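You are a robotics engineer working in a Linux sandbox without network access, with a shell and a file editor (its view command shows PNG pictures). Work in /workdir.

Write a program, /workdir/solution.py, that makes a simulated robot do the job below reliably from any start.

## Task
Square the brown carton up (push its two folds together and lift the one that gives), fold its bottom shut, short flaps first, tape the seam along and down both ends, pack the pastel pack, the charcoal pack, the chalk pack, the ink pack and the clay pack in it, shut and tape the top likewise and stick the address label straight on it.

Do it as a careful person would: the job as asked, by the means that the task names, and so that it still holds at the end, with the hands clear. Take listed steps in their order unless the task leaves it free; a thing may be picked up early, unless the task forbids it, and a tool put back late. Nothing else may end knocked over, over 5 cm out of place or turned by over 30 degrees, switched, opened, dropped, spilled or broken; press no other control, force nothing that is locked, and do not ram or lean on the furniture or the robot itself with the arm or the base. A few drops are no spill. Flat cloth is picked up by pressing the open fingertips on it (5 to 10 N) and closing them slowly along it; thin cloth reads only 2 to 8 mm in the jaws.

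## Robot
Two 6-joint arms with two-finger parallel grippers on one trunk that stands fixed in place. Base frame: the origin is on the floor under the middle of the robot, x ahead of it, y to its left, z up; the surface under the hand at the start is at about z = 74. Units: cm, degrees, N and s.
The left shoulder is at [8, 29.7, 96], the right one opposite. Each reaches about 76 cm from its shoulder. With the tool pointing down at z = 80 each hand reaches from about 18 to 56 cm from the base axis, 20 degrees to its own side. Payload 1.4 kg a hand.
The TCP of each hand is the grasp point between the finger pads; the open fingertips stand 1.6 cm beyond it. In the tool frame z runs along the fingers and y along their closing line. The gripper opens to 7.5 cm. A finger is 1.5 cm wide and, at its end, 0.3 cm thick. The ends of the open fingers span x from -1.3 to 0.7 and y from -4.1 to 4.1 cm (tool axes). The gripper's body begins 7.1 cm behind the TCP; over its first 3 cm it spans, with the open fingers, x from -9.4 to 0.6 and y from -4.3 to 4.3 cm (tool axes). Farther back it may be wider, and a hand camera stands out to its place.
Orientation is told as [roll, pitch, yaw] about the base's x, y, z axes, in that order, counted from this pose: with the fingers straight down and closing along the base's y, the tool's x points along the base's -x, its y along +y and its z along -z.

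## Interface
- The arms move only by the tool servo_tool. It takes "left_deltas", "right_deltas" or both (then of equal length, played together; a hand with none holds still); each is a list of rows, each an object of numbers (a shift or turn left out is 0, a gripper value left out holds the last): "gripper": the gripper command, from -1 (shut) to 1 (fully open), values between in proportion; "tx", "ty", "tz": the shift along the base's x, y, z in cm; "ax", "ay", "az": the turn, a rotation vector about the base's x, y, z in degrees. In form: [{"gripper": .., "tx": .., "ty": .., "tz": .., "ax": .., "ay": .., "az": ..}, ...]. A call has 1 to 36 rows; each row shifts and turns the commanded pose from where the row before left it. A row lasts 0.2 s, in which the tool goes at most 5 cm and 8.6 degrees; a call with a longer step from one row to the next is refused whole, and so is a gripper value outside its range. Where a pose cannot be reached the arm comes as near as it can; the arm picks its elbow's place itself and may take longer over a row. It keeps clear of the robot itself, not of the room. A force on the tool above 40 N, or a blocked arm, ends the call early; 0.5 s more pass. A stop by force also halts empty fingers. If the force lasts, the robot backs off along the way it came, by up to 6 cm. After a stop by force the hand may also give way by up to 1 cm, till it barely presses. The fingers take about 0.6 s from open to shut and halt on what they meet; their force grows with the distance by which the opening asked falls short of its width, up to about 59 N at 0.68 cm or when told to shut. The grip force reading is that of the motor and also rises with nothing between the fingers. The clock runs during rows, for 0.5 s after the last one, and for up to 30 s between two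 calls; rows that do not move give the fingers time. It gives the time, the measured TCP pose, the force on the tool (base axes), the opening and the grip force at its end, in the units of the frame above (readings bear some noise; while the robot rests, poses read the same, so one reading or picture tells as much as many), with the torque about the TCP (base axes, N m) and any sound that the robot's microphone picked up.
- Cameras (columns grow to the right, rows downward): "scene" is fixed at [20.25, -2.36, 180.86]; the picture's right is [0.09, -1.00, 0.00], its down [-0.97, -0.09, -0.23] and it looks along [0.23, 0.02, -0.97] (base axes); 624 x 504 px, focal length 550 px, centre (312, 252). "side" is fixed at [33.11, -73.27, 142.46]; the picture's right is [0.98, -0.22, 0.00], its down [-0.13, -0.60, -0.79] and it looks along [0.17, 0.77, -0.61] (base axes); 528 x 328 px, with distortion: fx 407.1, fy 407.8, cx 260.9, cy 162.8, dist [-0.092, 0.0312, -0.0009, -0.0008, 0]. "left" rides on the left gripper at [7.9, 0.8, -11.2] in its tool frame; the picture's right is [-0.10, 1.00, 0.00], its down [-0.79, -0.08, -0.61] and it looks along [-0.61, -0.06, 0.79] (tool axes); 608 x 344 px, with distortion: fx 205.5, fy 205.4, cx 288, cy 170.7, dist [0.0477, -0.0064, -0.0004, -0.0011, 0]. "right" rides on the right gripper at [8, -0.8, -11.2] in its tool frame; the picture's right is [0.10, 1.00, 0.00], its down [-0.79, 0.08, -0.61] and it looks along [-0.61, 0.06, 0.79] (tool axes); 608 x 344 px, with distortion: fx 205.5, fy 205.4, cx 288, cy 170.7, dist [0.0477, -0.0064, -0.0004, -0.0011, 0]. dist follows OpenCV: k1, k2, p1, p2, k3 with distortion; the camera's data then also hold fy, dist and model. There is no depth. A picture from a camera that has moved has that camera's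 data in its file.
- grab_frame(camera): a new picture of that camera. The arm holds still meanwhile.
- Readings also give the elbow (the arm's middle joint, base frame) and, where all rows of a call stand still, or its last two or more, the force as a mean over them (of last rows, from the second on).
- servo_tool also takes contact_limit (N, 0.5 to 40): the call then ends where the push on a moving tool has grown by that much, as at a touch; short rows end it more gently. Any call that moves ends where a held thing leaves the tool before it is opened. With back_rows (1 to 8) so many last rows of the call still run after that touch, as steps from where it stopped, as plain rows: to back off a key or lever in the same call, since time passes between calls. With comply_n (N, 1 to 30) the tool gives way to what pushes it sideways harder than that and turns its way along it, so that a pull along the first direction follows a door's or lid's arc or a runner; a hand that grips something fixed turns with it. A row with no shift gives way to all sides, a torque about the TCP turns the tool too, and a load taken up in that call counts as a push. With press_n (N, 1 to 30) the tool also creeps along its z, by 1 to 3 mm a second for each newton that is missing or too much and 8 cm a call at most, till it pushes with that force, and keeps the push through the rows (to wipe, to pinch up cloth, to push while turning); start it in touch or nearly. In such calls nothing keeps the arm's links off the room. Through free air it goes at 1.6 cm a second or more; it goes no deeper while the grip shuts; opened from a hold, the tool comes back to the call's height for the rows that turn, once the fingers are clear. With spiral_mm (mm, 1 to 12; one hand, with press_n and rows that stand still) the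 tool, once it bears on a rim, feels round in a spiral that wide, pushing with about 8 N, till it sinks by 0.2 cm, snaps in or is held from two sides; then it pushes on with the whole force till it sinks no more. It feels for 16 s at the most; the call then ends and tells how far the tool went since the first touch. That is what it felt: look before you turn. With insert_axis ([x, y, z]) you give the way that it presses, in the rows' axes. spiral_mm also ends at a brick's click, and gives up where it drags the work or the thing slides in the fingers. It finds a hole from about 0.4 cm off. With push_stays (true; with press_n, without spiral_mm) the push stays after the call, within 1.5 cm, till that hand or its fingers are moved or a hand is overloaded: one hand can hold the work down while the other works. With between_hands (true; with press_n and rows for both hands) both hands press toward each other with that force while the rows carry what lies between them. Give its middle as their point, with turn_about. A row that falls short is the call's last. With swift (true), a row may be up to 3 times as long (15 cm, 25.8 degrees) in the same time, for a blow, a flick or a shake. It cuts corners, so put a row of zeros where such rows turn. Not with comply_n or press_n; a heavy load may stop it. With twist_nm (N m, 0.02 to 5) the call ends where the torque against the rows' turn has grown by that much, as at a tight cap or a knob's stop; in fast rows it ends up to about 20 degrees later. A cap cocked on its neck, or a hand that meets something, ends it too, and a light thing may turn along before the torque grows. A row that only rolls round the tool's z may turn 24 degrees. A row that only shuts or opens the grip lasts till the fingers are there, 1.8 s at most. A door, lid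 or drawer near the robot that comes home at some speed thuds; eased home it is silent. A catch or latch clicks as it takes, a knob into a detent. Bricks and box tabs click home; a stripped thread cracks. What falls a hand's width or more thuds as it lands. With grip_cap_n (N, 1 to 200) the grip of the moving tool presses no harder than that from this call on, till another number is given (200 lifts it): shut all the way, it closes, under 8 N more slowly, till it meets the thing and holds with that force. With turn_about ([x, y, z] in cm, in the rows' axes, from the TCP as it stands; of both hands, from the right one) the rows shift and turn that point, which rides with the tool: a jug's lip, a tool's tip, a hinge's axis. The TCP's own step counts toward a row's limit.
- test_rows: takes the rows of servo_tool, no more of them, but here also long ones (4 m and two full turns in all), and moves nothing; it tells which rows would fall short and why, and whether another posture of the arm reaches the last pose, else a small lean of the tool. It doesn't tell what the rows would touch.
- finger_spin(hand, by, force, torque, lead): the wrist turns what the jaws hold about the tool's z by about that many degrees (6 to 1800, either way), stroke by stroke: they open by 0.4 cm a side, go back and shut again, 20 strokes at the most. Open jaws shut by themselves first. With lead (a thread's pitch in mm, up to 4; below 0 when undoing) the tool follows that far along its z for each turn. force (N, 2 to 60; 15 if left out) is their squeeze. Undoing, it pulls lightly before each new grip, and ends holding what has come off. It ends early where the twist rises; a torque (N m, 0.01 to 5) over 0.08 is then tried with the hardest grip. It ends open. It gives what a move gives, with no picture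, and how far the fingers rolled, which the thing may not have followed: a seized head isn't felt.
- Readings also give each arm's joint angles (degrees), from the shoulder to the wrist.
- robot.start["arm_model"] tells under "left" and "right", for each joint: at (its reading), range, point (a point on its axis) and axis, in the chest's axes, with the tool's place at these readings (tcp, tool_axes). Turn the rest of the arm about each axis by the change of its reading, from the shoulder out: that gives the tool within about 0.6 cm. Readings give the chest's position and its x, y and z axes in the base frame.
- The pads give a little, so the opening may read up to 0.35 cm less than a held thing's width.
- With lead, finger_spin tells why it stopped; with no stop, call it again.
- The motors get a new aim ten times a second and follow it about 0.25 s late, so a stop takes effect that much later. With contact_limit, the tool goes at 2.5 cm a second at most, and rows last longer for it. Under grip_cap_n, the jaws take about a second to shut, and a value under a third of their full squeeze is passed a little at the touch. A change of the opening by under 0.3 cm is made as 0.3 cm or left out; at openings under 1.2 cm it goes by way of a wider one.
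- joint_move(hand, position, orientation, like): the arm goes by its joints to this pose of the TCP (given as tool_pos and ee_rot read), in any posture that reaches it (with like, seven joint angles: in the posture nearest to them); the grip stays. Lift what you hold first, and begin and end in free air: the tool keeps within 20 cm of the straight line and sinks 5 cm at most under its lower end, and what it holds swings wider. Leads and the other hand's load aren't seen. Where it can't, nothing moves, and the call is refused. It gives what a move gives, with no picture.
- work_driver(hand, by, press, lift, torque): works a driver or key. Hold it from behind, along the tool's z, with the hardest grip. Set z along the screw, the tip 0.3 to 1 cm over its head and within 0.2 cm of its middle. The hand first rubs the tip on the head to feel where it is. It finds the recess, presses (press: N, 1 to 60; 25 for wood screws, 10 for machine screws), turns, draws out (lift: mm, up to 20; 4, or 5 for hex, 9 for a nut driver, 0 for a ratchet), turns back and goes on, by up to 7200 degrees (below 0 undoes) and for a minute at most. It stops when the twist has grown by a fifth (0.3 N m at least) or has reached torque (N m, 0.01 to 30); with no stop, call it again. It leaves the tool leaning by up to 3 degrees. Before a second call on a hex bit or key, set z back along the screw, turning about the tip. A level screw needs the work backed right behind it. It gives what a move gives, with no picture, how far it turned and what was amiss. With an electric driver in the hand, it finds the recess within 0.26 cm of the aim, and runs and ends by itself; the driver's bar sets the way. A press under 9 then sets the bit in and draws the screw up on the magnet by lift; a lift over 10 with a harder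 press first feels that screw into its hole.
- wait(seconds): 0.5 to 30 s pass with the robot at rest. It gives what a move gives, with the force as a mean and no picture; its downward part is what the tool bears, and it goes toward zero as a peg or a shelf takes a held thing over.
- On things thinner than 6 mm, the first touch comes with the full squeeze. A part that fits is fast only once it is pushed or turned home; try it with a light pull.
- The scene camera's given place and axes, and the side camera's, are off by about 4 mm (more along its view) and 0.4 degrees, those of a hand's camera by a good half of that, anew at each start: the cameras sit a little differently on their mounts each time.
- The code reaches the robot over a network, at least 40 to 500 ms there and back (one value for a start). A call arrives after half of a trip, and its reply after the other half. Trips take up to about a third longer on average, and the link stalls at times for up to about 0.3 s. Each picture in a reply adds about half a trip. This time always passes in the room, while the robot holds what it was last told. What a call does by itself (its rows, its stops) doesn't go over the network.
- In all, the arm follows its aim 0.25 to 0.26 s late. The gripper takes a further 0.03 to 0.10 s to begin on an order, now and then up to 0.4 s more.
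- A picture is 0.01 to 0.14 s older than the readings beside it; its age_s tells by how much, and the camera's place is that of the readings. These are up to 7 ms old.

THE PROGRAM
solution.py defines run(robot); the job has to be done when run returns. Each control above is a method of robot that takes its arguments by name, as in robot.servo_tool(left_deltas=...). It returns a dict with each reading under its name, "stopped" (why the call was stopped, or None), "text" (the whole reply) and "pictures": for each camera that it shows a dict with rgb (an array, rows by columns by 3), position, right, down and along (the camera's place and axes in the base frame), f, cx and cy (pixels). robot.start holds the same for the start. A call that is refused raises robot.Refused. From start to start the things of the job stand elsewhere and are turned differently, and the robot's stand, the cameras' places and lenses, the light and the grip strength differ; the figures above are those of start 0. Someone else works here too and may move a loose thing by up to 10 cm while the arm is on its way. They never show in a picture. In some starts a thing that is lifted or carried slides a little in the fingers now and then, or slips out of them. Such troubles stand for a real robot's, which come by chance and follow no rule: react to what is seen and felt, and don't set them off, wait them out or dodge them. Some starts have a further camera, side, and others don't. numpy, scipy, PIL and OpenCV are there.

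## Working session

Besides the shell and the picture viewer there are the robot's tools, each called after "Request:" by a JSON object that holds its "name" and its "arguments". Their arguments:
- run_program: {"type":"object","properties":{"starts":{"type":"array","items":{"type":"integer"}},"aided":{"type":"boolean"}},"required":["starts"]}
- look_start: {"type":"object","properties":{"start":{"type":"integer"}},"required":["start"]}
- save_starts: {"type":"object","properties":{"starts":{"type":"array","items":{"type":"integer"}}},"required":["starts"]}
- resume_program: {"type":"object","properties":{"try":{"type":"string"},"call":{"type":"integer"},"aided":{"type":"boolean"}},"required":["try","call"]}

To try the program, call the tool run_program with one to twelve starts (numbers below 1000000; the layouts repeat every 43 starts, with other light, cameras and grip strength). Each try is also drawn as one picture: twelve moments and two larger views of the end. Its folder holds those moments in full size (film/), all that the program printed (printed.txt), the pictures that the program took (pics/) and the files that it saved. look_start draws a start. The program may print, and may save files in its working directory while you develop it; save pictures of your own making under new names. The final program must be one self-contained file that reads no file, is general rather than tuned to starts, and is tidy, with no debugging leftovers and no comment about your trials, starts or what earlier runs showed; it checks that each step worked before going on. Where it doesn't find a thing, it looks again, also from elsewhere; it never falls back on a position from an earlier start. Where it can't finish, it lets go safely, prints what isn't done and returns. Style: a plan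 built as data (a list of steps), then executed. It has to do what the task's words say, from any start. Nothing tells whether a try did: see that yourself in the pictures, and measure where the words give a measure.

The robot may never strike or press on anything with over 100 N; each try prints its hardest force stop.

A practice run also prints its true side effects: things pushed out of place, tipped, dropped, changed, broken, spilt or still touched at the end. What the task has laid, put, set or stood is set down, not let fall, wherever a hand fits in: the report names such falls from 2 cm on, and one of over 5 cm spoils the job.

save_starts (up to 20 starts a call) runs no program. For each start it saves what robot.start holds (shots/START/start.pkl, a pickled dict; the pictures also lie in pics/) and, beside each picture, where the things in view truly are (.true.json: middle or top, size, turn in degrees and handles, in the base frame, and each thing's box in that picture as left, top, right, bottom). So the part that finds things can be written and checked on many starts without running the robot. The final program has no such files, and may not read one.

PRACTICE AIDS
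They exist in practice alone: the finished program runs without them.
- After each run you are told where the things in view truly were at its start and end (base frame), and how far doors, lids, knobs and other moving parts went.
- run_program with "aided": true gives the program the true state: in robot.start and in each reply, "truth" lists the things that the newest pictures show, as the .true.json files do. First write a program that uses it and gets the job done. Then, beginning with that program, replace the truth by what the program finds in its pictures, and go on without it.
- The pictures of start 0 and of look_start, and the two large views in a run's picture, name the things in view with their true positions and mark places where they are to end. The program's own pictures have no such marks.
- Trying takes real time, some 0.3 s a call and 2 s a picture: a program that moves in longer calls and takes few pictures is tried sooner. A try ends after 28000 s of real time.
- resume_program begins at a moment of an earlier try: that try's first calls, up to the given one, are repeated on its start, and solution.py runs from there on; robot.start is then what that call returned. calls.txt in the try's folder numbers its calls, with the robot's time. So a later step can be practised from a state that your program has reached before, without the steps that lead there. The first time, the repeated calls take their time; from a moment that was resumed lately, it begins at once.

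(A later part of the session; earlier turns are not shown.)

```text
truly, parts that move: brown carton left bottom flap turns from 90 (shut) to 0 (open) degrees: 0 at the start, 0 to 165 on the way, 89.7 at the end; brown carton left wall turns from 90 (shut) to 0 (open) degrees: 2 at the start, 2 to 135 on the way, 88.1 at the end; brown carton front bottom flap turns from 90 (shut) to 0 (open) degrees: 0 at the start, -13.1 to 90.6 on the way, 90 at the end; brown carton left top flap turns from 90 (shut) to 0 (open) degrees: 0 at the start, -4.2 to 155 on the way, 91.8 at the end; brown carton front top flap turns from 90 (shut) to 0 (open) degrees: 0 at the start, -0.8 to 90.7 on the way, 90.4 at the end; brown carton right bottom flap turns from 90 (shut) to 0 (open) degrees: -0 at the start, -0.8 to 157.9 on the way, 89.7 at the end; brown carton back bottom flap turns from 90 (shut) to 0 (open) degrees: 0 at the start, -0.3 to 90.5 on the way, 90 at the end; brown carton right wall turns from 90 (shut) to 0 (open) degrees: 2 at the start, 2 to 135 on the way, 88.1 at the end
The carton is packed, taped and labelled.

start 117: the program ran to its end; ended at 1447 s after 797 calls; force stops 0; side effects: none; picture: runs/148_start117/film.png
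truly, at the start (base frame, cm): brown carton middle [43.8, 4.2, 74.2], turned -89.0 degrees; pastel pack middle [40.9, 23.3, 75.2], turned -24.0 degrees; brown carton inside top [39.3, 4.1, 81.8], turned -89.0 degrees; charcoal pack middle [33.5, 37.8, 75.1], turned -57.0 degrees; chalk pack middle [68.5, 10.2, 75.4], turned 62.0 degrees; ink pack middle [44.2, 40.7, 76.0], turned 83.0 degrees; clay pack middle [55.8, 36.5, 75.2], turned 130.0 degrees; address label middle [69.8, -26.3, 81.5], turned -96.0 degrees; brown carton back bottom flap middle [35.3, -11.0, 75.1], turned to 0.0 degrees (shut 90.0, open 0.0); brown carton front bottom flap middle [34.9, 4.0, 74.2], turned to 0.0 degrees (shut 90.0, open 0.0); brown carton left bottom flap middle [35.2, 7.5, 74.8], turned to 0.0 degrees (shut 90.0, open 0.0); brown carton back wall middle [44.2, -10.8, 75.1], turned to 178.0 degrees (shut 90.0, open 0.0); brown carton left wall middle [43.7, 7.7, 74.8], turned to 2.0 degrees (shut 90.0, open 0.0); brown carton right wall middle [44.2, -14.3, 74.4], turned to 2.0 degrees (shut 90.0, open 0.0); brown carton left top flap middle [52.2, 7.9, 74.8], turned to 0.0 degrees (shut 90.0, open 0.0); brown carton back top flap middle [53.0, -10.6, 75.1], turned to 0.0 degrees (shut 90.0, open 0.0)
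truly, at the end (base frame, cm): brown carton middle [33.6, 0.9, 79.2], turned 81.0 degrees; address label middle [38.7, 0.1, 84.5], turned -12.0 degrees; brown carton front top flap middle [37.4, 0.3, 84.3], turned to 90.6 degrees (shut 90.0, open 0.0); brown carton right top flap middle [42.3, 6.9, 83.4], turned to 97.3 degrees (shut 90.0, open 0.0); brown carton left top flap middle [40.0, -7.7, 83.7], turned to 93.6 degrees (shut 90.0, open 0.0); brown carton front bottom flap middle [37.4, 0.3, 74.2], turned to 90.0 degrees (shut 90.0, open 0.0); brown carton right wall middle [43.0, 10.6, 79.2], turned to 90.6 degrees (shut 90.0, open 0.0); brown carton back top flap middle [45.0, -1.1, 84.3], turned to 90.5 degrees (shut 90.0, open 0.0); brown carton right bottom flap middle [42.3, 6.8, 74.5], turned to 89.7 degrees (shut 90.0, open 0.0); brown carton left wall middle [39.4, -11.5, 79.2], turned to 90.6 degrees (shut 90.0, open 0.0); brown carton back bottom flap middle [45.0, -1.1, 74.2], turned to 90.0 degrees (shut 90.0, open 0.0); brown carton back wall middle [48.8, -1.8, 79.2], turned to 89.4 degrees (shut 90.0, open 0.0)
truly, parts that move: brown carton back bottom flap turns from 90 (shut) to 0 (open) degrees: 0 at the start, -2.4 to 90.8 on the way, 90 at the end; brown carton front bottom flap turns from 90 (shut) to 0 (open) degrees: 0 at the start, -13.5 to 90.7 on the way, 90 at the end; brown carton left bottom flap turns from 90 (shut) to 0 (open) degrees: 0 at the start, 0 to 166.9 on the way, 89.7 at the end; brown carton back wall turns from 90 (shut) to 0 (open) degrees: 178 at the start, 45 to 178 on the way, 89.4 at the end; brown carton left wall turns from 90 (shut) to 0 (open) degrees: 2 at the start, 2 to 135 on the way, 90.6 at the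 end; brown carton right wall turns from 90 (shut) to 0 (open) degrees: 2 at the start, 2 to 97.8 on the way, 90.6 at the end; brown carton left top flap turns from 90 (shut) to 0 (open) degrees: 0 at the start, -1.5 to 156.9 on the way, 93.6 at the end; brown carton back top flap turns from 90 (shut) to 0 (open) degrees: 0 at the start, -0.8 to 90.7 on the way, 90.5 at the end
The carton is packed, taped and labelled.

start 118: the program ran to its end; ended at 1275 s after 782 calls; force stops 0; side effects: none; picture: runs/148_start118/film.png
truly, at the start (base frame, cm): brown carton middle [36.3, 3.9, 74.2], turned -78.0 degrees; pastel pack middle [31.6, 23.3, 75.2], turned -2.0 degrees; brown carton inside top [31.9, 2.9, 81.8], turned -78.0 degrees; charcoal pack middle [35.9, 36.9, 75.1], turned -73.0 degrees; chalk pack middle [56.4, 15.8, 75.4], turned -71.0 degrees; ink pack middle [46.3, 36.2, 76.0], turned 165.0 degrees; clay pack middle [49.3, 25.6, 75.2], turned -134.0 degrees; address label middle [67.7, -17.5, 81.5], turned -94.0 degrees; red tape gun middle [45.3, -29.8, 76.9], turned -4.0 degrees; yellow t-shirt middle [48.1, -52.8, 77.2], its own corners (two of the hem, then the upper outer ends) [[48.9, -64.4, 74.2], [51.4, -50.5, 74.1], [43.4, -51.8, 74.1], [50.9, -56.8, 76.3]], the middle of its top edge [47.1, -60.8, 77.8], 20% lying open; brown carton left wall middle [35.5, 7.3, 74.8], turned to 2.0 degrees (shut 90.0, open 0.0); brown carton right bottom flap middle [32.0, -16.0, 74.4], turned to -0.0 degrees (shut 90.0, open 0.0); brown carton left bottom flap middle [27.3, 5.5, 74.8], turned to 0.0 degrees (shut 90.0, open 0.0); brown carton left top flap middle [43.8, 9.1, 74.8], turned to 0.0 degrees (shut 90.0, open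 0.0); brown carton back bottom flap middle [30.8, -12.7, 75.1], turned to 0.0 degrees (shut 90.0, open 0.0); brown carton right wall middle [40.3, -14.2, 74.4], turned to 2.0 degrees (shut 90.0, open 0.0)
truly, at the end (base frame, cm): brown carton middle [33.5, 1.7, 79.2], turned 79.0 degrees; pastel pack middle [44.2, -0.3, 75.9], turned -8.0 degrees; brown carton inside top [41.1, 0.2, 74.8], turned 79.0 degrees; charcoal pack middle [37.9, -0.1, 75.8], turned 169.0 degrees; chalk pack middle [37.8, 1.1, 78.4], turned -101.0 degrees; ink pack middle [45.1, -0.2, 79.1], turned -10.0 degrees; clay pack middle [37.6, 0.7, 81.0], turned -100.0 degrees; address label middle [39.3, 0.2, 84.4], turned -11.0 degrees; brown carton front top flap middle [37.3, 0.9, 84.3], turned to 90.7 degrees (shut 90.0, open 0.0); brown carton right top flap middle [42.6, 7.6, 83.3], turned to 99.6 degrees (shut 90.0, open 0.0); brown carton left top flap middle [39.6, -6.9, 83.4], turned to 98.0 degrees (shut 90.0, open 0.0); brown carton front bottom flap middle [37.3, 0.9, 74.2], turned to 90.0 degrees (shut 90.0, open 0.0); brown carton right wall middle [43.2, 11.3, 79.2], turned to 89.0 degrees (shut 90.0, open 0.0); brown carton back top flap middle [44.9, -0.3, 84.3], turned to 90.7 degrees (shut 90.0, open 0.0); brown carton right bottom flap middle [42.5, 7.5, 74.5], turned to 89.7 degrees (shut 90.0, open 0.0); brown carton left wall middle [39.0, -10.7, 79.2], turned to 89.0 degrees (shut 90.0, open 0.0)
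truly, parts that move: brown carton left wall turns from 90 (shut) to 0 (open) degrees: 2 at the start, 2 to 135 on the way, 89 at the end; brown carton right bottom flap turns from 90 (shut) to 0 (open) degrees: -0 at the start, -2.1 to 158.7 on the way, 89.7 at the end; brown carton left bottom flap turns from 90 (shut) to 0 (open) degrees: 0 at the start, 0 to 165.7 on the way, 89.7 at the end; brown carton left top flap turns from 90 (shut) to 0 (open) degrees: 0 at the start, -1.4 to 160.8 on the way, 98 at the end; brown carton back bottom flap turns from 90 (shut) to 0 (open) degrees: 0 at the start, -1 to 90.6 on the way, 90 at the end; brown carton right wall turns from 90 (shut) to 0 (open) degrees: 2 at the start, 2 to 101.6 on the way, 89 at the end; brown carton front bottom flap turns from 90 (shut) to 0 (open) degrees: 0 at the start, -15.7 to 90.7 on the way, 90 at the end; brown carton front top flap turns from 90 (shut) to 0 (open) degrees: 0 at the start, -0.3 to 91 on the way, 90.7 at the end
The carton is packed, taped and labelled.

start 119: the program ran to its end; ended at 1356 s after 803 calls; force stops 0; side effects: none; picture: runs/148_start119/film.png
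truly, at the start (base frame, cm): brown carton middle [45.7, 9.4, 74.2], turned -87.0 degrees; pastel pack middle [47.9, 31.4, 75.2], turned -123.0 degrees; brown carton inside top [41.2, 9.1, 81.8], turned -87.0 degrees; charcoal pack middle [35.6, 31.7, 75.1], turned 169.0 degrees; chalk pack middle [63.8, 10.4, 75.4], turned 27.0 degrees; ink pack middle [44.9, 42.2, 76.0], turned 73.0 degrees; clay pack middle [64.4, 23.0, 75.2], turned 26.0 degrees; address label middle [68.4, -13.7, 81.5], turned -78.0 degrees; brown carton back bottom flap middle [37.5, -6.1, 75.1], turned to 0.0 degrees (shut 90.0, open 0.0); brown carton front bottom flap middle [36.8, 8.9, 74.2], turned to 0.0 degrees (shut 90.0, open 0.0); brown carton left bottom flap middle [37.0, 12.4, 74.8], turned to 0.0 degrees (shut 90.0, open 0.0); brown carton back wall middle [46.4, -5.6, 75.1], turned to 178.0 degrees (shut 90.0, open 0.0); brown carton left wall middle [45.5, 12.9, 74.8], turned to 2.0 degrees (shut 90.0, open 0.0); brown carton back top flap middle [55.3, -5.2, 75.1], turned to 0.0 degrees (shut 90.0, open 0.0); red tape gun middle [42.7, -25.2, 76.9], turned -8.0 degrees; brown carton front top flap middle [54.5, 9.8, 74.2], turned to 0.0 degrees (shut 90.0, open 0.0)
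truly, at the end (base frame, cm): brown carton middle [33.7, 0.3, 79.2], turned 78.0 degrees; address label middle [38.5, -0.5, 84.5], turned -12.0 degrees; brown carton front top flap middle [37.4, -0.5, 84.3], turned to 90.6 degrees (shut 90.0, open 0.0); brown carton right top flap middle [42.8, 6.0, 83.3], turned to 98.6 degrees (shut 90.0, open 0.0); brown carton left top flap middle [39.6, -8.4, 83.5], turned to 95.9 degrees (shut 90.0, open 0.0); brown carton front bottom flap middle [37.4, -0.5, 74.2], turned to 90.0 degrees (shut 90.0, open 0.0); brown carton right wall middle [43.6, 9.7, 79.2], turned to 89.3 degrees (shut 90.0, open 0.0); brown carton back top flap middle [45.0, -1.9, 84.3], turned to 90.7 degrees (shut 90.0, open 0.0); brown carton right bottom flap middle [42.8, 6.0, 74.5], turned to 89.7 degrees (shut 90.0, open 0.0); brown carton left wall middle [38.8, -12.1, 79.2], turned to 89.3 degrees (shut 90.0, open 0.0); yellow t-shirt middle [48.1, -47.9, 77.2], its own corners (two of the hem, then the upper outer ends) [[48.9, -59.4, 74.2], [51.4, -45.5, 74.1], [43.4, -46.8, 74.1], [50.9, -51.8, 76.3]], the middle of its top edge [47.0, -55.9, 77.8], 20% lying open; brown carton back bottom flap middle [45.0, -1.9, 74.2], turned to 90.0 degrees (shut 90.0, open 0.0); red tape gun middle [41.4, -25.8, 76.9], turned -6.0 degrees; brown carton back wall middle [48.7, -2.7, 79.2], turned to 90.7 degrees (shut 90.0, open 0.0)
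truly, parts that move: brown carton back bottom flap turns from 90 (shut) to 0 (open) degrees: 0 at the start, -2.4 to 90.7 on the way, 90 at the end; brown carton front bottom flap turns from 90 (shut) to 0 (open) degrees: 0 at the start, -13.8 to 90.9 on the way, 90 at the end; brown carton left bottom flap turns from 90 (shut) to 0 (open) degrees: 0 at the start, 0 to 165.2 on the way, 89.7 at the end; brown carton back wall turns from 90 (shut) to 0 (open) degrees: 178 at the start, 45 to 178 on the way, 90.7 at the end; brown carton left wall turns from 90 (shut) to 0 (open) degrees: 2 at the start, 2 to 135 on the way, 89.3 at the end; brown carton back top flap turns from 90 (shut) to 0 (open) degrees: 0 at the start, -2 to 90.9 on the way, 90.7 at the end; brown carton front top flap turns from 90 (shut) to 0 (open) degrees: 0 at the start, -0.8 to 90.8 on the way, 90.6 at the end; brown carton left top flap turns from 90 (shut) to 0 (open) degrees: 0 at the start, -1.4 to 159.7 on the way, 95.9 at the end
Could not pack the pastel pack: the move was stopped: stopped in row 1 (left hand): the held thing left the tool; the commanded pose is now the measured one
The carton is packed, taped and labelled.

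start 120: the program ran to its end; ended at 1435 s after 800 calls; force stops 1, the hardest at 40 N; side effects: none; picture: runs/148_start120/film.png
truly, at the start (base frame, cm): brown carton middle [38.6, 10.0, 74.2], turned -90.0 degrees; pastel pack middle [26.9, 27.9, 75.2], turned 39.0 degrees; brown carton inside top [34.1, 10.0, 81.8], turned -90.0 degrees; charcoal pack middle [32.5, 42.5, 75.1], turned 150.0 degrees; chalk pack middle [41.8, 33.1, 75.4], turned -165.0 degrees; ink pack middle [22.4, 38.5, 76.0], turned 116.0 degrees; clay pack middle [53.6, 36.6, 75.2], turned 45.0 degrees; address label middle [59.0, -16.4, 81.5], turned -78.0 degrees; red tape gun middle [36.6, -23.0, 76.9], turned 3.0 degrees; yellow t-shirt middle [43.1, -47.8, 77.2], its own corners (two of the hem, then the upper outer ends) [[43.9, -59.4, 74.2], [46.4, -45.5, 74.1], [38.4, -46.8, 74.1], [45.9, -51.8, 76.3]], the middle of its top edge [42.0, -55.8, 77.8], 20% lying open; brown carton left bottom flap middle [30.1, 13.5, 74.8], turned to 0.0 degrees (shut 90.0, open 0.0); brown carton left wall middle [38.6, 13.5, 74.8], turned to 2.0 degrees (shut 90.0, open 0.0); brown carton front bottom flap middle [29.7, 10.0, 74.2], turned to 0.0 degrees (shut 90.0, open 0.0); brown carton left top flap middle [47.1, 13.4, 74.8], turned to 0.0 degrees (shut 90.0, open 0.0); brown carton right bottom flap middle [30.0, -8.5, 74.4], turned to -0.0 degrees (shut 90.0, open 0.0); brown carton right wall middle [38.5, -8.6, 74.4], turned to 2.0 degrees (shut 90.0, open 0.0)
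truly, at the end (base frame, cm): brown carton middle [32.0, 1.7, 79.2], turned 79.0 degrees; pastel pack middle [43.0, -0.2, 75.9], turned -11.0 degrees; charcoal pack middle [36.8, 0.6, 75.8], turned -10.0 degrees; ink pack middle [43.4, -0.2, 79.1], turned -12.0 degrees; address label middle [37.1, 1.1, 84.5], turned -11.0 degrees; brown carton front top flap middle [35.7, 1.0, 84.3], turned to 90.8 degrees (shut 90.0, open 0.0); brown carton right top flap middle [41.0, 7.5, 83.3], turned to 99.4 degrees (shut 90.0, open 0.0); brown carton left top flap middle [38.1, -7.0, 83.4], turned to 97.2 degrees (shut 90.0, open 0.0); brown carton front bottom flap middle [35.7, 1.0, 74.2], turned to 90.0 degrees (shut 90.0, open 0.0); brown carton right wall middle [41.7, 11.2, 79.2], turned to 89.6 degrees (shut 90.0, open 0.0); brown carton back top flap middle [43.3, -0.4, 84.3], turned to 90.8 degrees (shut 90.0, open 0.0); brown carton right bottom flap middle [40.9, 7.5, 74.5], turned to 89.7 degrees (shut 90.0, open 0.0); yellow t-shirt middle [43.1, -47.8, 77.2], its own corners (two of the hem, then the upper outer ends) [[43.9, -59.4, 74.2], [46.4, -45.5, 74.1], [38.4, -46.8, 74.1], [45.9, -51.8, 76.3]], the middle of its top edge [42.0, -55.8, 77.8], 20% lying open; brown carton left wall middle [37.4, -10.7, 79.2], turned to 89.6 degrees (shut 90.0, open 0.0); brown carton left bottom flap middle [38.1, -7.0, 74.5], turned to 89.7 degrees (shut 90.0, open 0.0); red tape gun middle [36.1, -23.5, 76.9], turned 4.0 degrees
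truly, parts that move: brown carton left bottom flap turns from 90 (shut) to 0 (open) degrees: 0 at the start, 0 to 164.8 on the way, 89.7 at the end; brown carton left wall turns from 90 (shut) to 0 (open) degrees: 2 at the start, 2 to 135 on the way, 89.6 at the end; brown carton front bottom flap turns from 90 (shut) to 0 (open) degrees: 0 at the start, -14 to 90.8 on the way, 90 at the end; brown carton left top flap turns from 90 (shut) to 0 (open) degrees: 0 at the start, -1.4 to 153.5 on the way, 97.2 at the end; brown carton right bottom flap turns from 90 (shut) to 0 (open) degrees: -0 at the start, -1.5 to 164.2 on the way, 89.7 at the end; brown carton right wall turns from 90 (shut) to 0 (open) degrees: 2 at the start, 2 to 106.7 on the way, 89.6 at the end; brown carton back bottom flap turns from 90 (shut) to 0 (open) degrees: 0 at the start, -0.6 to 90.8 on the way, 90 at the end; brown carton back wall turns from 90 (shut) to 0 (open) degrees: 178 at the start, 45 to 178 on the way, 90.4 at the end
Could not square the carton up: the move was stopped: stopped in row 3 (left hand): the force on the tool passed its limit at 40 N (the readings are from after the stop); the commanded pose is now the measured one
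The carton is packed, taped and labelled.

start 121: the program ran to its end; ended at 1160 s after 622 calls; force stops 0; side effects: none; picture: runs/148_start121/film.png
truly, at the start (base frame, cm): pastel pack middle [38.4, 23.1, 75.2], turned 158.0 degrees; brown carton inside top [31.0, 5.5, 81.8], turned -90.0 degrees; charcoal pack middle [29.0, 35.0, 75.1], turned -93.0 degrees; chalk pack middle [58.2, 10.1, 75.4], turned -117.0 degrees; ink pack middle [41.7, 38.7, 76.0], turned -110.0 degrees; clay pack middle [57.5, 1.4, 75.2], turned -103.0 degrees; address label middle [59.5, -21.0, 81.5], turned -90.0 degrees; yellow t-shirt middle [43.1, -52.8, 77.2], its own corners (two of the hem, then the upper outer ends) [[43.9, -64.4, 74.2], [46.4, -50.5, 74.1], [38.4, -51.8, 74.1], [45.9, -56.8, 76.3]], the middle of its top edge [42.1, -60.8, 77.8], 20% lying open; red tape gun middle [37.4, -29.6, 76.9], turned 2.0 degrees; brown carton left bottom flap middle [27.0, 9.0, 74.8], turned to 0.0 degrees (shut 90.0, open 0.0); brown carton left wall middle [35.5, 9.0, 74.8], turned to 2.0 degrees (shut 90.0, open 0.0); brown carton front bottom flap middle [26.6, 5.5, 74.2], turned to 0.0 degrees (shut 90.0, open 0.0); brown carton left top flap middle [44.0, 9.0, 74.8], turned to 0.0 degrees (shut 90.0, open 0.0); brown carton front top flap middle [44.4, 5.5, 74.2], turned to 0.0 degrees (shut 90.0, open 0.0); brown carton right wall middle [35.5, -13.0, 74.4], turned to 2.0 degrees (shut 90.0, open 0.0); brown carton back bottom flap middle [26.6, -9.5, 75.1], turned to 0.0 degrees (shut 90.0, open 0.0)
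truly, at the end (base frame, cm): brown carton middle [30.5, -0.8, 79.2], turned 93.0 degrees; pastel pack middle [41.7, -0.4, 76.0], turned 8.0 degrees; charcoal pack middle [35.5, -1.9, 75.8], turned -178.0 degrees; chalk pack middle [34.9, -0.6, 78.4], turned -86.0 degrees; ink pack middle [35.6, 33.6, 76.1], turned 85.0 degrees; clay pack middle [59.8, 11.4, 75.2], turned -101.0 degrees; address label middle [59.5, -21.0, 81.5], turned -90.0 degrees; brown carton front top flap middle [30.4, -0.8, 88.1], turned to -0.8 degrees (shut 90.0, open 0.0); brown carton right top flap middle [37.5, 10.9, 87.7], turned to 0.0 degrees (shut 90.0, open 0.0); brown carton right wall middle [37.6, 10.9, 79.2], turned to 88.8 degrees (shut 90.0, open 0.0); brown carton right bottom flap middle [37.8, 7.1, 74.6], turned to 90.9 degrees (shut 90.0, open 0.0); brown carton left top flap middle [38.8, -11.5, 87.7], turned to -1.3 degrees (shut 90.0, open 0.0); brown carton back top flap middle [45.9, 0.3, 88.1], turned to -1.5 degrees (shut 90.0, open 0.0); red tape gun middle [36.3, -29.9, 76.9], turned 2.0 degrees; yellow t-shirt middle [43.1, -52.8, 77.2], its own corners (two of the hem, then the upper outer ends) [[43.9, -64.4, 74.2], [46.4, -50.5, 74.1], [38.4, -51.8, 74.1], [45.9, -56.8, 76.3]], the middle of its top edge [42.1, -60.8, 77.8], 20% lying open; brown carton left wall middle [38.8, -11.4, 79.2], turned to 88.8 degrees (shut 90.0, open 0.0)
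truly, parts that move: brown carton left bottom flap turns from 90 (shut) to 0 (open) degrees: 0 at the start, 0 to 164.7 on the way, 90.5 at the end; brown carton left wall turns from 90 (shut) to 0 (open) degrees: 2 at the start, 2 to 135 on the way, 88.8 at the end; brown carton front bottom flap turns from 90 (shut) to 0 (open) degrees: 0 at the start, -14.6 to 90.7 on the way, 90.4 at the end; brown carton left top flap turns from 90 (shut) to 0 (open) degrees: 0 at the start, -1.3 to 0.4 on the way, -1.3 at the end; brown carton front top flap turns from 90 (shut) to 0 (open) degrees: 0 at the start, -0.8 to 1.7 on the way, -0.8 at the end; brown carton right wall turns from 90 (shut) to 0 (open) degrees: 2 at the start, 2 to 92.8 on the way, 88.8 at the end; brown carton back bottom flap turns from 90 (shut) to 0 (open) degrees: 0 at the start, -1.2 to 90.8 on the way, 90.4 at the end; brown carton right bottom flap turns from 90 (shut) to 0 (open) degrees: -0 at the start, -0 to 99.5 on the way, 90.9 at the end
Could not pack the ink pack: the ink is nowhere to be seen
Could not pack the ink pack: the ink is nowhere to be seen
Could not pack the ink pack: the ink is nowhere to be seen
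Could not pack the ink pack: the ink is nowhere to be seen
Not done: pack the ink pack; pack the clay pack; fold the top's right short flap; fold the top's left short flap; fold the top's far long flap; fold the top's near long flap; tape the top; lay the gun down again; check the top's tape; take the label; lay the label on; press the label down

start 122: the program ran to its end; ended at 1743 s after 1036 calls; force stops 0; side effects: none; picture: runs/148_start122/film.png
truly, at the start (base frame, cm): brown carton middle [35.5, 5.5, 74.2], turned -90.0 degrees; pastel pack middle [23.3, 30.4, 75.2], turned 78.0 degrees; brown carton inside top [31.0, 5.5, 81.8], turned -90.0 degrees; charcoal pack middle [34.6, 36.1, 75.1], turned -178.0 degrees; chalk pack middle [56.7, 0.3, 75.4], turned 99.0 degrees; ink pack middle [57.7, 35.4, 76.0], turned -19.0 degrees; clay pack middle [55.2, 18.1, 75.2], turned 46.0 degrees; address label middle [59.5, -21.0, 81.5], turned -90.0 degrees; red tape gun middle [37.4, -29.6, 76.9], turned 2.0 degrees; brown carton left wall middle [35.5, 9.0, 74.8], turned to 2.0 degrees (shut 90.0, open 0.0); brown carton left bottom flap middle [27.0, 9.0, 74.8], turned to 0.0 degrees (shut 90.0, open 0.0); yellow t-shirt middle [43.1, -52.8, 77.2], its own corners (two of the hem, then the upper outer ends) [[43.9, -64.4, 74.2], [46.4, -50.5, 74.1], [38.4, -51.8, 74.1], [45.9, -56.8, 76.3]], the middle of its top edge [42.1, -60.8, 77.8], 20% lying open; brown carton left top flap middle [44.0, 9.0, 74.8], turned to 0.0 degrees (shut 90.0, open 0.0); brown carton front bottom flap middle [26.6, 5.5, 74.2], turned to 0.0 degrees (shut 90.0, open 0.0); brown carton front top flap middle [44.4, 5.5, 74.2], turned to 0.0 degrees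 (shut 90.0, open 0.0); brown carton right bottom flap middle [27.0, -13.0, 74.4], turned to -0.0 degrees (shut 90.0, open 0.0)
truly, at the end (base frame, cm): brown carton middle [33.5, 1.5, 79.2], turned 81.0 degrees; address label middle [38.2, 0.7, 84.5], turned -11.0 degrees; brown carton front top flap middle [37.3, 0.9, 84.3], turned to 90.6 degrees (shut 90.0, open 0.0); brown carton right top flap middle [42.4, 7.6, 83.6], turned to 94.2 degrees (shut 90.0, open 0.0); brown carton right wall middle [43.0, 11.4, 79.2], turned to 89.2 degrees (shut 90.0, open 0.0); brown carton front bottom flap middle [37.3, 0.9, 74.2], turned to 90.0 degrees (shut 90.0, open 0.0); brown carton left top flap middle [39.9, -6.9, 83.3], turned to 98.6 degrees (shut 90.0, open 0.0); brown carton back top flap middle [45.0, -0.2, 84.3], turned to 90.5 degrees (shut 90.0, open 0.0); yellow t-shirt middle [43.1, -52.8, 77.2], its own corners (two of the hem, then the upper outer ends) [[43.9, -64.4, 74.2], [46.4, -50.5, 74.1], [38.4, -51.8, 74.1], [45.9, -56.8, 76.3]], the middle of its top edge [42.1, -60.8, 77.8], 20% lying open; red tape gun middle [37.4, -29.7, 76.9], turned 4.0 degrees; brown carton right bottom flap middle [42.4, 7.6, 74.5], turned to 89.7 degrees (shut 90.0, open 0.0); brown carton left wall middle [39.3, -10.7, 79.2], turned to 89.2 degrees (shut 90.0, open 0.0); brown carton back bottom flap middle [45.0, -0.2, 74.2], turned to 90.0 degrees (shut 90.0, open 0.0); brown carton back wall middle [48.7, -0.8, 79.2], turned to 90.8 degrees (shut 90.0, open 0.0)
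truly, parts that move: brown carton left wall turns from 90 (shut) to 0 (open) degrees: 2 at the start, 2 to 135 on the way, 89.2 at the end; brown carton left bottom flap turns from 90 (shut) to 0 (open) degrees: 0 at the start, 0 to 164.9 on the way, 89.7 at the end; brown carton left top flap turns from 90 (shut) to 0 (open) degrees: 0 at the start, -3.2 to 167.7 on the way, 98.6 at the end; brown carton front bottom flap turns from 90 (shut) to 0 (open) degrees: 0 at the start, -15 to 90.8 on the way, 90 at the end; brown carton front top flap turns from 90 (shut) to 0 (open) degrees: 0 at the start, -0.9 to 90.8 on the way, 90.6 at the end; brown carton right bottom flap turns from 90 (shut) to 0 (open) degrees: -0 at the start, -2.9 to 163.9 on the way, 89.7 at the end; brown carton back bottom flap turns from 90 (shut) to 0 (open) degrees: 0 at the start, -1.6 to 90.8 on the way, 90 at the end; brown carton right wall turns from 90 (shut) to 0 (open) degrees: 2 at the start, 2 to 99.4 on the way, 89.2 at the end
Could not turn it over: the carton did not swing over
Could not tape the top: the move was stopped: stopped in row 7 (right hand): the held thing left the tool; the commanded pose is now the measured one
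Could not check the top's tape: the tape does not cover the left end
Could not put the gun back: the gun is not back at its place
The carton is packed, taped and labelled.

start 123: the program ran to its end; ended at 1759 s after 934 calls; force stops 0; side effects: none; picture: runs/148_start123/film.png
truly, at the start (base frame, cm): brown carton middle [28.1, 4.6, 74.2], turned -103.0 degrees; pastel pack middle [30.1, 26.7, 75.2], turned 35.0 degrees; brown carton inside top [23.7, 5.6, 81.8], turned -103.0 degrees; charcoal pack middle [23.5, 39.4, 75.1], turned -71.0 degrees; chalk pack middle [46.7, -1.7, 75.4], turned 155.0 degrees; ink pack middle [43.7, 35.7, 76.0], turned -133.0 degrees; clay pack middle [44.8, 25.9, 75.2], turned 62.0 degrees; address label middle [58.0, -20.9, 81.5], turned -73.0 degrees; red tape gun middle [32.9, -31.7, 76.9], turned -7.0 degrees; yellow t-shirt middle [38.1, -52.8, 77.2], its own corners (two of the hem, then the upper outer ends) [[38.9, -64.4, 74.2], [41.4, -50.5, 74.1], [33.4, -51.8, 74.1], [40.9, -56.8, 76.3]], the middle of its top edge [37.1, -60.8, 77.8], 20% lying open; brown carton left wall middle [28.8, 8.0, 74.8], turned to 2.0 degrees (shut 90.0, open 0.0); brown carton left bottom flap middle [20.5, 9.9, 74.8], turned to 0.0 degrees (shut 90.0, open 0.0); brown carton left top flap middle [37.1, 6.2, 74.8], turned to 0.0 degrees (shut 90.0, open 0.0); brown carton front bottom flap middle [19.4, 6.5, 74.2], turned to 0.0 degrees (shut 90.0, open 0.0); brown carton right top flap middle [32.3, -15.3, 74.4], turned to -0.0 degrees (shut 90.0, open 0.0); brown carton front top flap middle [36.7, 2.7, 74.2], turned to 0.0 degrees (shut 90.0, open 0.0)
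truly, at the end (base frame, cm): brown carton middle [32.6, 1.1, 79.2], turned 79.0 degrees; pastel pack middle [42.9, -0.8, 75.9], turned -11.0 degrees; brown carton inside top [40.2, -0.4, 74.8], turned 79.0 degrees; charcoal pack middle [36.7, 1.1, 75.8], turned 170.0 degrees; chalk pack middle [36.9, 0.4, 78.4], turned -101.0 degrees; ink pack middle [43.9, -1.6, 79.1], turned 169.0 degrees; clay pack middle [36.6, 0.2, 81.0], turned 78.0 degrees; address label middle [37.7, 0.1, 84.4], turned -13.0 degrees; brown carton front top flap middle [36.4, 0.4, 84.2], turned to 90.9 degrees (shut 90.0, open 0.0); brown carton right top flap middle [41.6, 6.9, 83.3], turned to 99.9 degrees (shut 90.0, open 0.0); yellow t-shirt middle [38.1, -52.8, 77.2], its own corners (two of the hem, then the upper outer ends) [[38.9, -64.4, 74.2], [41.4, -50.5, 74.1], [33.4, -51.8, 74.1], [40.9, -56.8, 76.3]], the middle of its top edge [37.1, -60.8, 77.8], 20% lying open; red tape gun middle [33.0, -32.2, 76.9], turned -7.0 degrees; brown carton left top flap middle [38.7, -7.7, 83.2], turned to 100.5 degrees (shut 90.0, open 0.0); brown carton front bottom flap middle [36.4, 0.4, 74.2], turned to 90.0 degrees (shut 90.0, open 0.0); brown carton right wall middle [42.4, 10.6, 79.2], turned to 90.1 degrees (shut 90.0, open 0.0); brown carton back top flap middle [44.0, -1.2, 84.2], turned to 90.9 degrees (shut 90.0, open 0.0)
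truly, parts that move: brown carton left wall turns from 90 (shut) to 0 (open) degrees: 2 at the start, 2 to 135 on the way, 90.1 at the end; brown carton left bottom flap turns from 90 (shut) to 0 (open) degrees: 0 at the start, 0 to 166.1 on the way, 89.7 at the end; brown carton left top flap turns from 90 (shut) to 0 (open) degrees: 0 at the start, -1.4 to 169.3 on the way, 100.5 at the end; brown carton front bottom flap turns from 90 (shut) to 0 (open) degrees: 0 at the start, -14.6 to 91 on the way, 90 at the end; brown carton right top flap turns from 90 (shut) to 0 (open) degrees: -0 at the start, -1.4 to 167.9 on the way, 99.9 at the end; brown carton front top flap turns from 90 (shut) to 0 (open) degrees: 0 at the start, -1.1 to 91.1 on the way, 90.9 at the end; brown carton back bottom flap turns from 90 (shut) to 0 (open) degrees: 0 at the start, -1.9 to 90.9 on the way, 90 at the end; brown carton back wall turns from 90 (shut) to 0 (open) degrees: 178 at the start, 45 to 178 on the way, 89.9 at the end
Could not check the bottom's tape: the tape does not cover the seam
The carton is packed, taped and labelled.

start 124: the program ran to its end; ended at 1273 s after 766 calls; force stops 0; side effects: none; picture: runs/148_start124/film.png
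truly, at the start (base frame, cm): brown carton middle [38.9, 4.4, 74.2], turned -79.0 degrees; pastel pack middle [35.6, 24.8, 75.2], turned 19.0 degrees; brown carton inside top [34.5, 3.5, 81.8], turned -79.0 degrees; charcoal pack middle [40.5, 37.0, 75.1], turned 23.0 degrees; chalk pack middle [59.4, 13.6, 75.4], turned 10.0 degrees; ink pack middle [52.5, 38.0, 76.0], turned 62.0 degrees; clay pack middle [53.3, 26.1, 75.2], turned 20.0 degrees; address label middle [68.8, -22.7, 81.5], turned -79.0 degrees; brown carton front bottom flap middle [30.2, 2.6, 74.2], turned to 0.0 degrees (shut 90.0, open 0.0); brown carton left bottom flap middle [29.8, 6.2, 74.8], turned to 0.0 degrees (shut 90.0, open 0.0); brown carton back bottom flap middle [33.1, -12.1, 75.1], turned to 0.0 degrees (shut 90.0, open 0.0); brown carton left wall middle [38.2, 7.8, 74.8], turned to 2.0 degrees (shut 90.0, open 0.0); brown carton back wall middle [41.8, -10.3, 75.1], turned to 178.0 degrees (shut 90.0, open 0.0); brown carton front top flap middle [47.6, 6.2, 74.2], turned to 0.0 degrees (shut 90.0, open 0.0); brown carton left top flap middle [46.5, 9.5, 74.8], turned to 0.0 degrees (shut 90.0, open 0.0); brown carton back top flap middle [50.6, -8.5, 75.1], turned to 0.0 degrees (shut 90.0, open 0.0)
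truly, at the end (base frame, cm): brown carton middle [33.2, 1.9, 79.2], turned 77.0 degrees; pastel pack middle [43.5, 0.1, 75.9], turned 167.0 degrees; brown carton inside top [40.7, 0.1, 74.8], turned 77.0 degrees; chalk pack middle [37.6, 1.5, 78.4], turned -103.0 degrees; ink pack middle [44.5, -0.7, 79.1], turned -13.0 degrees; clay pack middle [37.0, 1.3, 81.0], turned -104.0 degrees; address label middle [38.5, 0.9, 84.5], turned -14.0 degrees; brown carton front top flap middle [36.9, 1.0, 84.3], turned to 90.2 degrees (shut 90.0, open 0.0); brown carton right top flap middle [42.6, 7.6, 83.3], turned to 98.8 degrees (shut 90.0, open 0.0); brown carton left top flap middle [38.9, -6.7, 83.8], turned to 91.6 degrees (shut 90.0, open 0.0); brown carton front bottom flap middle [36.9, 1.0, 74.2], turned to 90.0 degrees (shut 90.0, open 0.0); brown carton right wall middle [43.3, 11.3, 79.2], turned to 87.4 degrees (shut 90.0, open 0.0); brown carton back top flap middle [44.6, -0.1, 84.3], turned to 90.4 degrees (shut 90.0, open 0.0); brown carton left wall middle [38.2, -10.4, 79.2], turned to 87.4 degrees (shut 90.0, open 0.0); brown carton right bottom flap middle [42.6, 7.6, 74.5], turned to 89.7 degrees (shut 90.0, open 0.0); brown carton left bottom flap middle [38.9, -6.7, 74.5], turned to 89.7 degrees (shut 90.0, open 0.0)
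truly, parts that move: brown carton front bottom flap turns from 90 (shut) to 0 (open) degrees: 0 at the start, -14.8 to 90.5 on the way, 90 at the end; brown carton left bottom flap turns from 90 (shut) to 0 (open) degrees: 0 at the start, 0 to 167.6 on the way, 89.7 at the end; brown carton back bottom flap turns from 90 (shut) to 0 (open) degrees: 0 at the start, -1.8 to 90.6 on the way, 90 at the end; brown carton left wall turns from 90 (shut) to 0 (open) degrees: 2 at the start, 2 to 135 on the way, 87.4 at the end; brown carton back wall turns from 90 (shut) to 0 (open) degrees: 178 at the start, 45 to 178 on the way, 92.6 at the end; brown carton front top flap turns from 90 (shut) to 0 (open) degrees: 0 at the start, -0.3 to 90.4 on the way, 90.2 at the end; brown carton left top flap turns from 90 (shut) to 0 (open) degrees: 0 at the start, -1.2 to 156 on the way, 91.6 at the end; brown carton back top flap turns from 90 (shut) to 0 (open) degrees: 0 at the start, -2 to 90.5 on the way, 90.4 at the end
The carton is packed, taped and labelled.

start 125: the program ran to its end; ended at 1473 s after 807 calls; force stops 0; side effects: none; picture: runs/148_start125/film.png
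truly, at the start (base frame, cm): brown carton middle [33.1, 3.2, 74.2], turned -80.0 degrees; pastel pack middle [41.2, 25.9, 75.2], turned -178.0 degrees; brown carton inside top [28.7, 2.5, 81.8], turned -80.0 degrees; charcoal pack middle [30.7, 37.0, 75.1], turned 94.0 degrees; chalk pack middle [55.1, 13.7, 75.4], turned -60.0 degrees; ink pack middle [63.8, 33.4, 76.0], turned -92.0 degrees; clay pack middle [63.3, 2.4, 75.2], turned -76.0 degrees; address label middle [68.5, -21.7, 81.5], turned -100.0 degrees; brown carton back wall middle [35.6, -11.6, 75.1], turned to 178.0 degrees (shut 90.0, open 0.0); brown carton back bottom flap middle [26.8, -13.0, 75.1], turned to 0.0 degrees (shut 90.0, open 0.0); brown carton back top flap middle [44.3, -10.1, 75.1], turned to 0.0 degrees (shut 90.0, open 0.0); brown carton front bottom flap middle [24.3, 1.7, 74.2], turned to 0.0 degrees (shut 90.0, open 0.0); brown carton left wall middle [32.5, 6.7, 74.8], turned to 2.0 degrees (shut 90.0, open 0.0); brown carton left bottom flap middle [24.1, 5.3, 74.8], turned to 0.0 degrees (shut 90.0, open 0.0); brown carton front top flap middle [41.8, 4.7, 74.2], turned to 0.0 degrees (shut 90.0, open 0.0); brown carton left top flap middle [40.9, 8.1, 74.8], turned to 0.0 degrees (shut 90.0, open 0.0)
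truly, at the end (base frame, cm): brown carton middle [32.2, 2.2, 79.2], turned 79.0 degrees; pastel pack middle [42.5, 0.2, 75.9], turned 170.0 degrees; brown carton inside top [39.7, 0.8, 74.8], turned 79.0 degrees; charcoal pack middle [36.2, 2.2, 75.8], turned -11.0 degrees; chalk pack middle [36.5, 1.8, 78.4], turned -101.0 degrees; ink pack middle [43.6, 0.0, 79.1], turned 172.0 degrees; address label middle [37.7, 0.4, 84.4], turned -12.0 degrees; brown carton front top flap middle [35.9, 1.5, 84.2], turned to 91.2 degrees (shut 90.0, open 0.0); brown carton right top flap middle [41.1, 8.1, 83.0], turned to 103.3 degrees (shut 90.0, open 0.0); brown carton front bottom flap middle [35.9, 1.5, 74.2], turned to 90.0 degrees (shut 90.0, open 0.0); brown carton left top flap middle [38.3, -6.5, 83.0], turned to 104.3 degrees (shut 90.0, open 0.0); brown carton right wall middle [41.9, 11.8, 79.2], turned to 89.7 degrees (shut 90.0, open 0.0); brown carton back top flap middle [43.5, 0.1, 84.2], turned to 91.1 degrees (shut 90.0, open 0.0); brown carton right bottom flap middle [41.1, 8.0, 74.5], turned to 89.7 degrees (shut 90.0, open 0.0); brown carton left wall middle [37.6, -10.2, 79.2], turned to 89.7 degrees (shut 90.0, open 0.0); brown carton left bottom flap middle [38.3, -6.4, 74.5], turned to 89.7 degrees (shut 90.0, open 0.0)
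truly, parts that move: brown carton back wall turns from 90 (shut) to 0 (open) degrees: 178 at the start, 45 to 178 on the way, 90.3 at the end; brown carton back bottom flap turns from 90 (shut) to 0 (open) degrees: 0 at the start, -0.9 to 91.1 on the way, 90 at the end; brown carton back top flap turns from 90 (shut) to 0 (open) degrees: 0 at the start, -1.4 to 91.4 on the way, 91.1 at the end; brown carton front bottom flap turns from 90 (shut) to 0 (open) degrees: 0 at the start, -16.1 to 91.2 on the way, 90 at the end; brown carton left wall turns from 90 (shut) to 0 (open) degrees: 2 at the start, 2 to 135 on the way, 89.7 at the end; brown carton left bottom flap turns from 90 (shut) to 0 (open) degrees: 0 at the start, 0 to 167.8 on the way, 89.7 at the end; brown carton front top flap turns from 90 (shut) to 0 (open) degrees: 0 at the start, -1.4 to 91.4 on the way, 91.2 at the end; brown carton left top flap turns from 90 (shut) to 0 (open) degrees: 0 at the start, -1.4 to 169.2 on the way, 104.3 at the end
The carton is packed, taped and labelled.
```

```bash
cd /workdir; ls runs/148_start115 runs/148_start121; ls runs/148_start121/pics | tail -60 | tr '\n' ' '; echo; ls runs/148_start115/pics | tail -40 | tr '\n' ' '; echo; tail -5 runs/148_start115/calls.txt | cut -c1-300
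```

```text
runs/148_start115:
calls.txt
film
film.png
pics
printed.txt
solution.py

runs/148_start121:
calls.txt
film
film.png
pics
printed.txt
solution.py
586_scene.json 586_scene.png 587_scene.json 587_scene.png 588_side.json 588_side.png 590_left.json 590_left.png 592_left.json 592_left.png 594_left.json 594_left.png 599_scene.json 599_scene.png 600_scene.json 600_scene.png 601_scene.json 601_scene.png 602_side.json 602_side.png 604_left.json 604_left.png 606_left.json 606_left.png 608_left.json 608_left.png 613_scene.json 613_scene.png 614_scene.json 614_scene.png 615_scene.json 615_scene.png 616_side.json 616_side.png 618_left.json 618_left.png 620_left.json 620_left.png 622_left.json 622_left.png 627_scene.json 627_scene.png 628_scene.json 628_scene.png 629_scene.json 629_scene.png 630_side.json 630_side.png 632_left.json 632_left.png 634_left.json 634_left.png 636_left.json 636_left.png 641_scene.json 641_scene.png 644_right.json 644_right.png 656_scene.json 656_scene.png 
483_scene.json 483_scene.png 484_scene.json 484_scene.png 485_scene.json 485_scene.png 486_scene.json 486_scene.png 488_left.json 488_left.png 494_left.json 494_left.png 497_scene.json 497_scene.png 508_scene.json 508_scene.png 509_scene.json 509_scene.png 510_scene.json 510_scene.png 512_scene.json 512_scene.png 554_scene.json 554_scene.png 556_scene.json 556_scene.png 598_scene.json 598_scene.png 600_scene.json 600_scene.png 642_scene.json 642_scene.png 644_scene.json 644_scene.png 686_scene.json 686_scene.png 688_right.json 688_right.png 702_scene.json 702_scene.png 
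663 1096.2 s servo_tool
664 1097.8 s servo_tool
665 1099.1 s servo_tool
666 1101.9 s servo_tool
667 1102.0 s grab_frame
```

View /workdir/runs/148_start121/film.png

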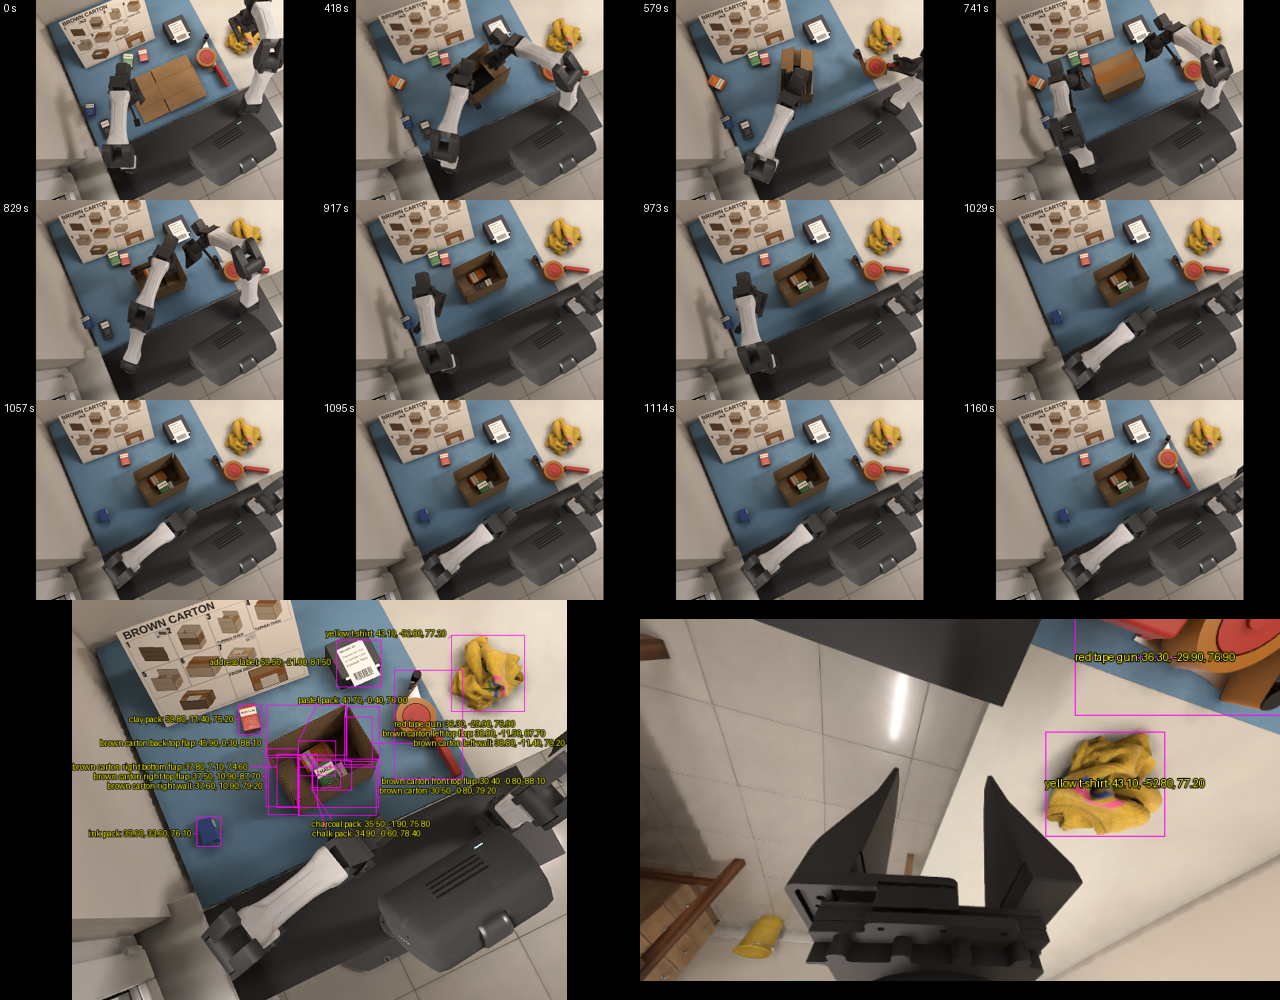

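```bash
cd /workdir; ls runs/148_start121/pics | grep png | awk -F_ '$1>530 && $1<590' | tr '\n' ' '; cat dev/crop.py; R=runs/148_start115/pics; python3 dev/crop.py v/m.png 3 2 200 130 420 330 $R/510_scene.png $R/512_scene.png $R/554_scene.png $R/556_scene.png $R/598_scene.png $R/686_scene.png
```

```text
533_scene.png 534_scene.png 535_scene.png 536_scene.png 538_scene.png 539_side.png 541_left.png 543_left.png 545_left.png 547_left.png 549_scene.png 550_scene.png 551_side.png 553_left.png 555_left.png 557_left.png 566_left.png 568_scene.png 569_scene.png 570_side.png 573_left.png 575_scene.png 576_scene.png 577_side.png 584_left.png 586_scene.png 587_scene.png 588_side.png import sys,cv2,numpy as np
out,cols,scale,x0,y0,x1,y1=sys.argv[1],int(sys.argv[2]),float(sys.argv[3]),*map(int,sys.argv[4:8])
ims=[]
for f in sys.argv[8:]:
    im=cv2.imread(f)[y0:y1,x0:x1]; im=cv2.resize(im,None,fx=scale,fy=scale,interpolation=cv2.INTER_CUBIC)
    cv2.putText(im,'/'.join(f.split('/')[-2:])[:-4],(3,12),0,0.4,(0,255,255),1); ims.append(im)
while len(ims)%cols: ims.append(0*ims[0])
cv2.imwrite(out,np.vstack([np.hstack(ims[i:i+cols]) for i in range(0,len(ims),cols)]))
```

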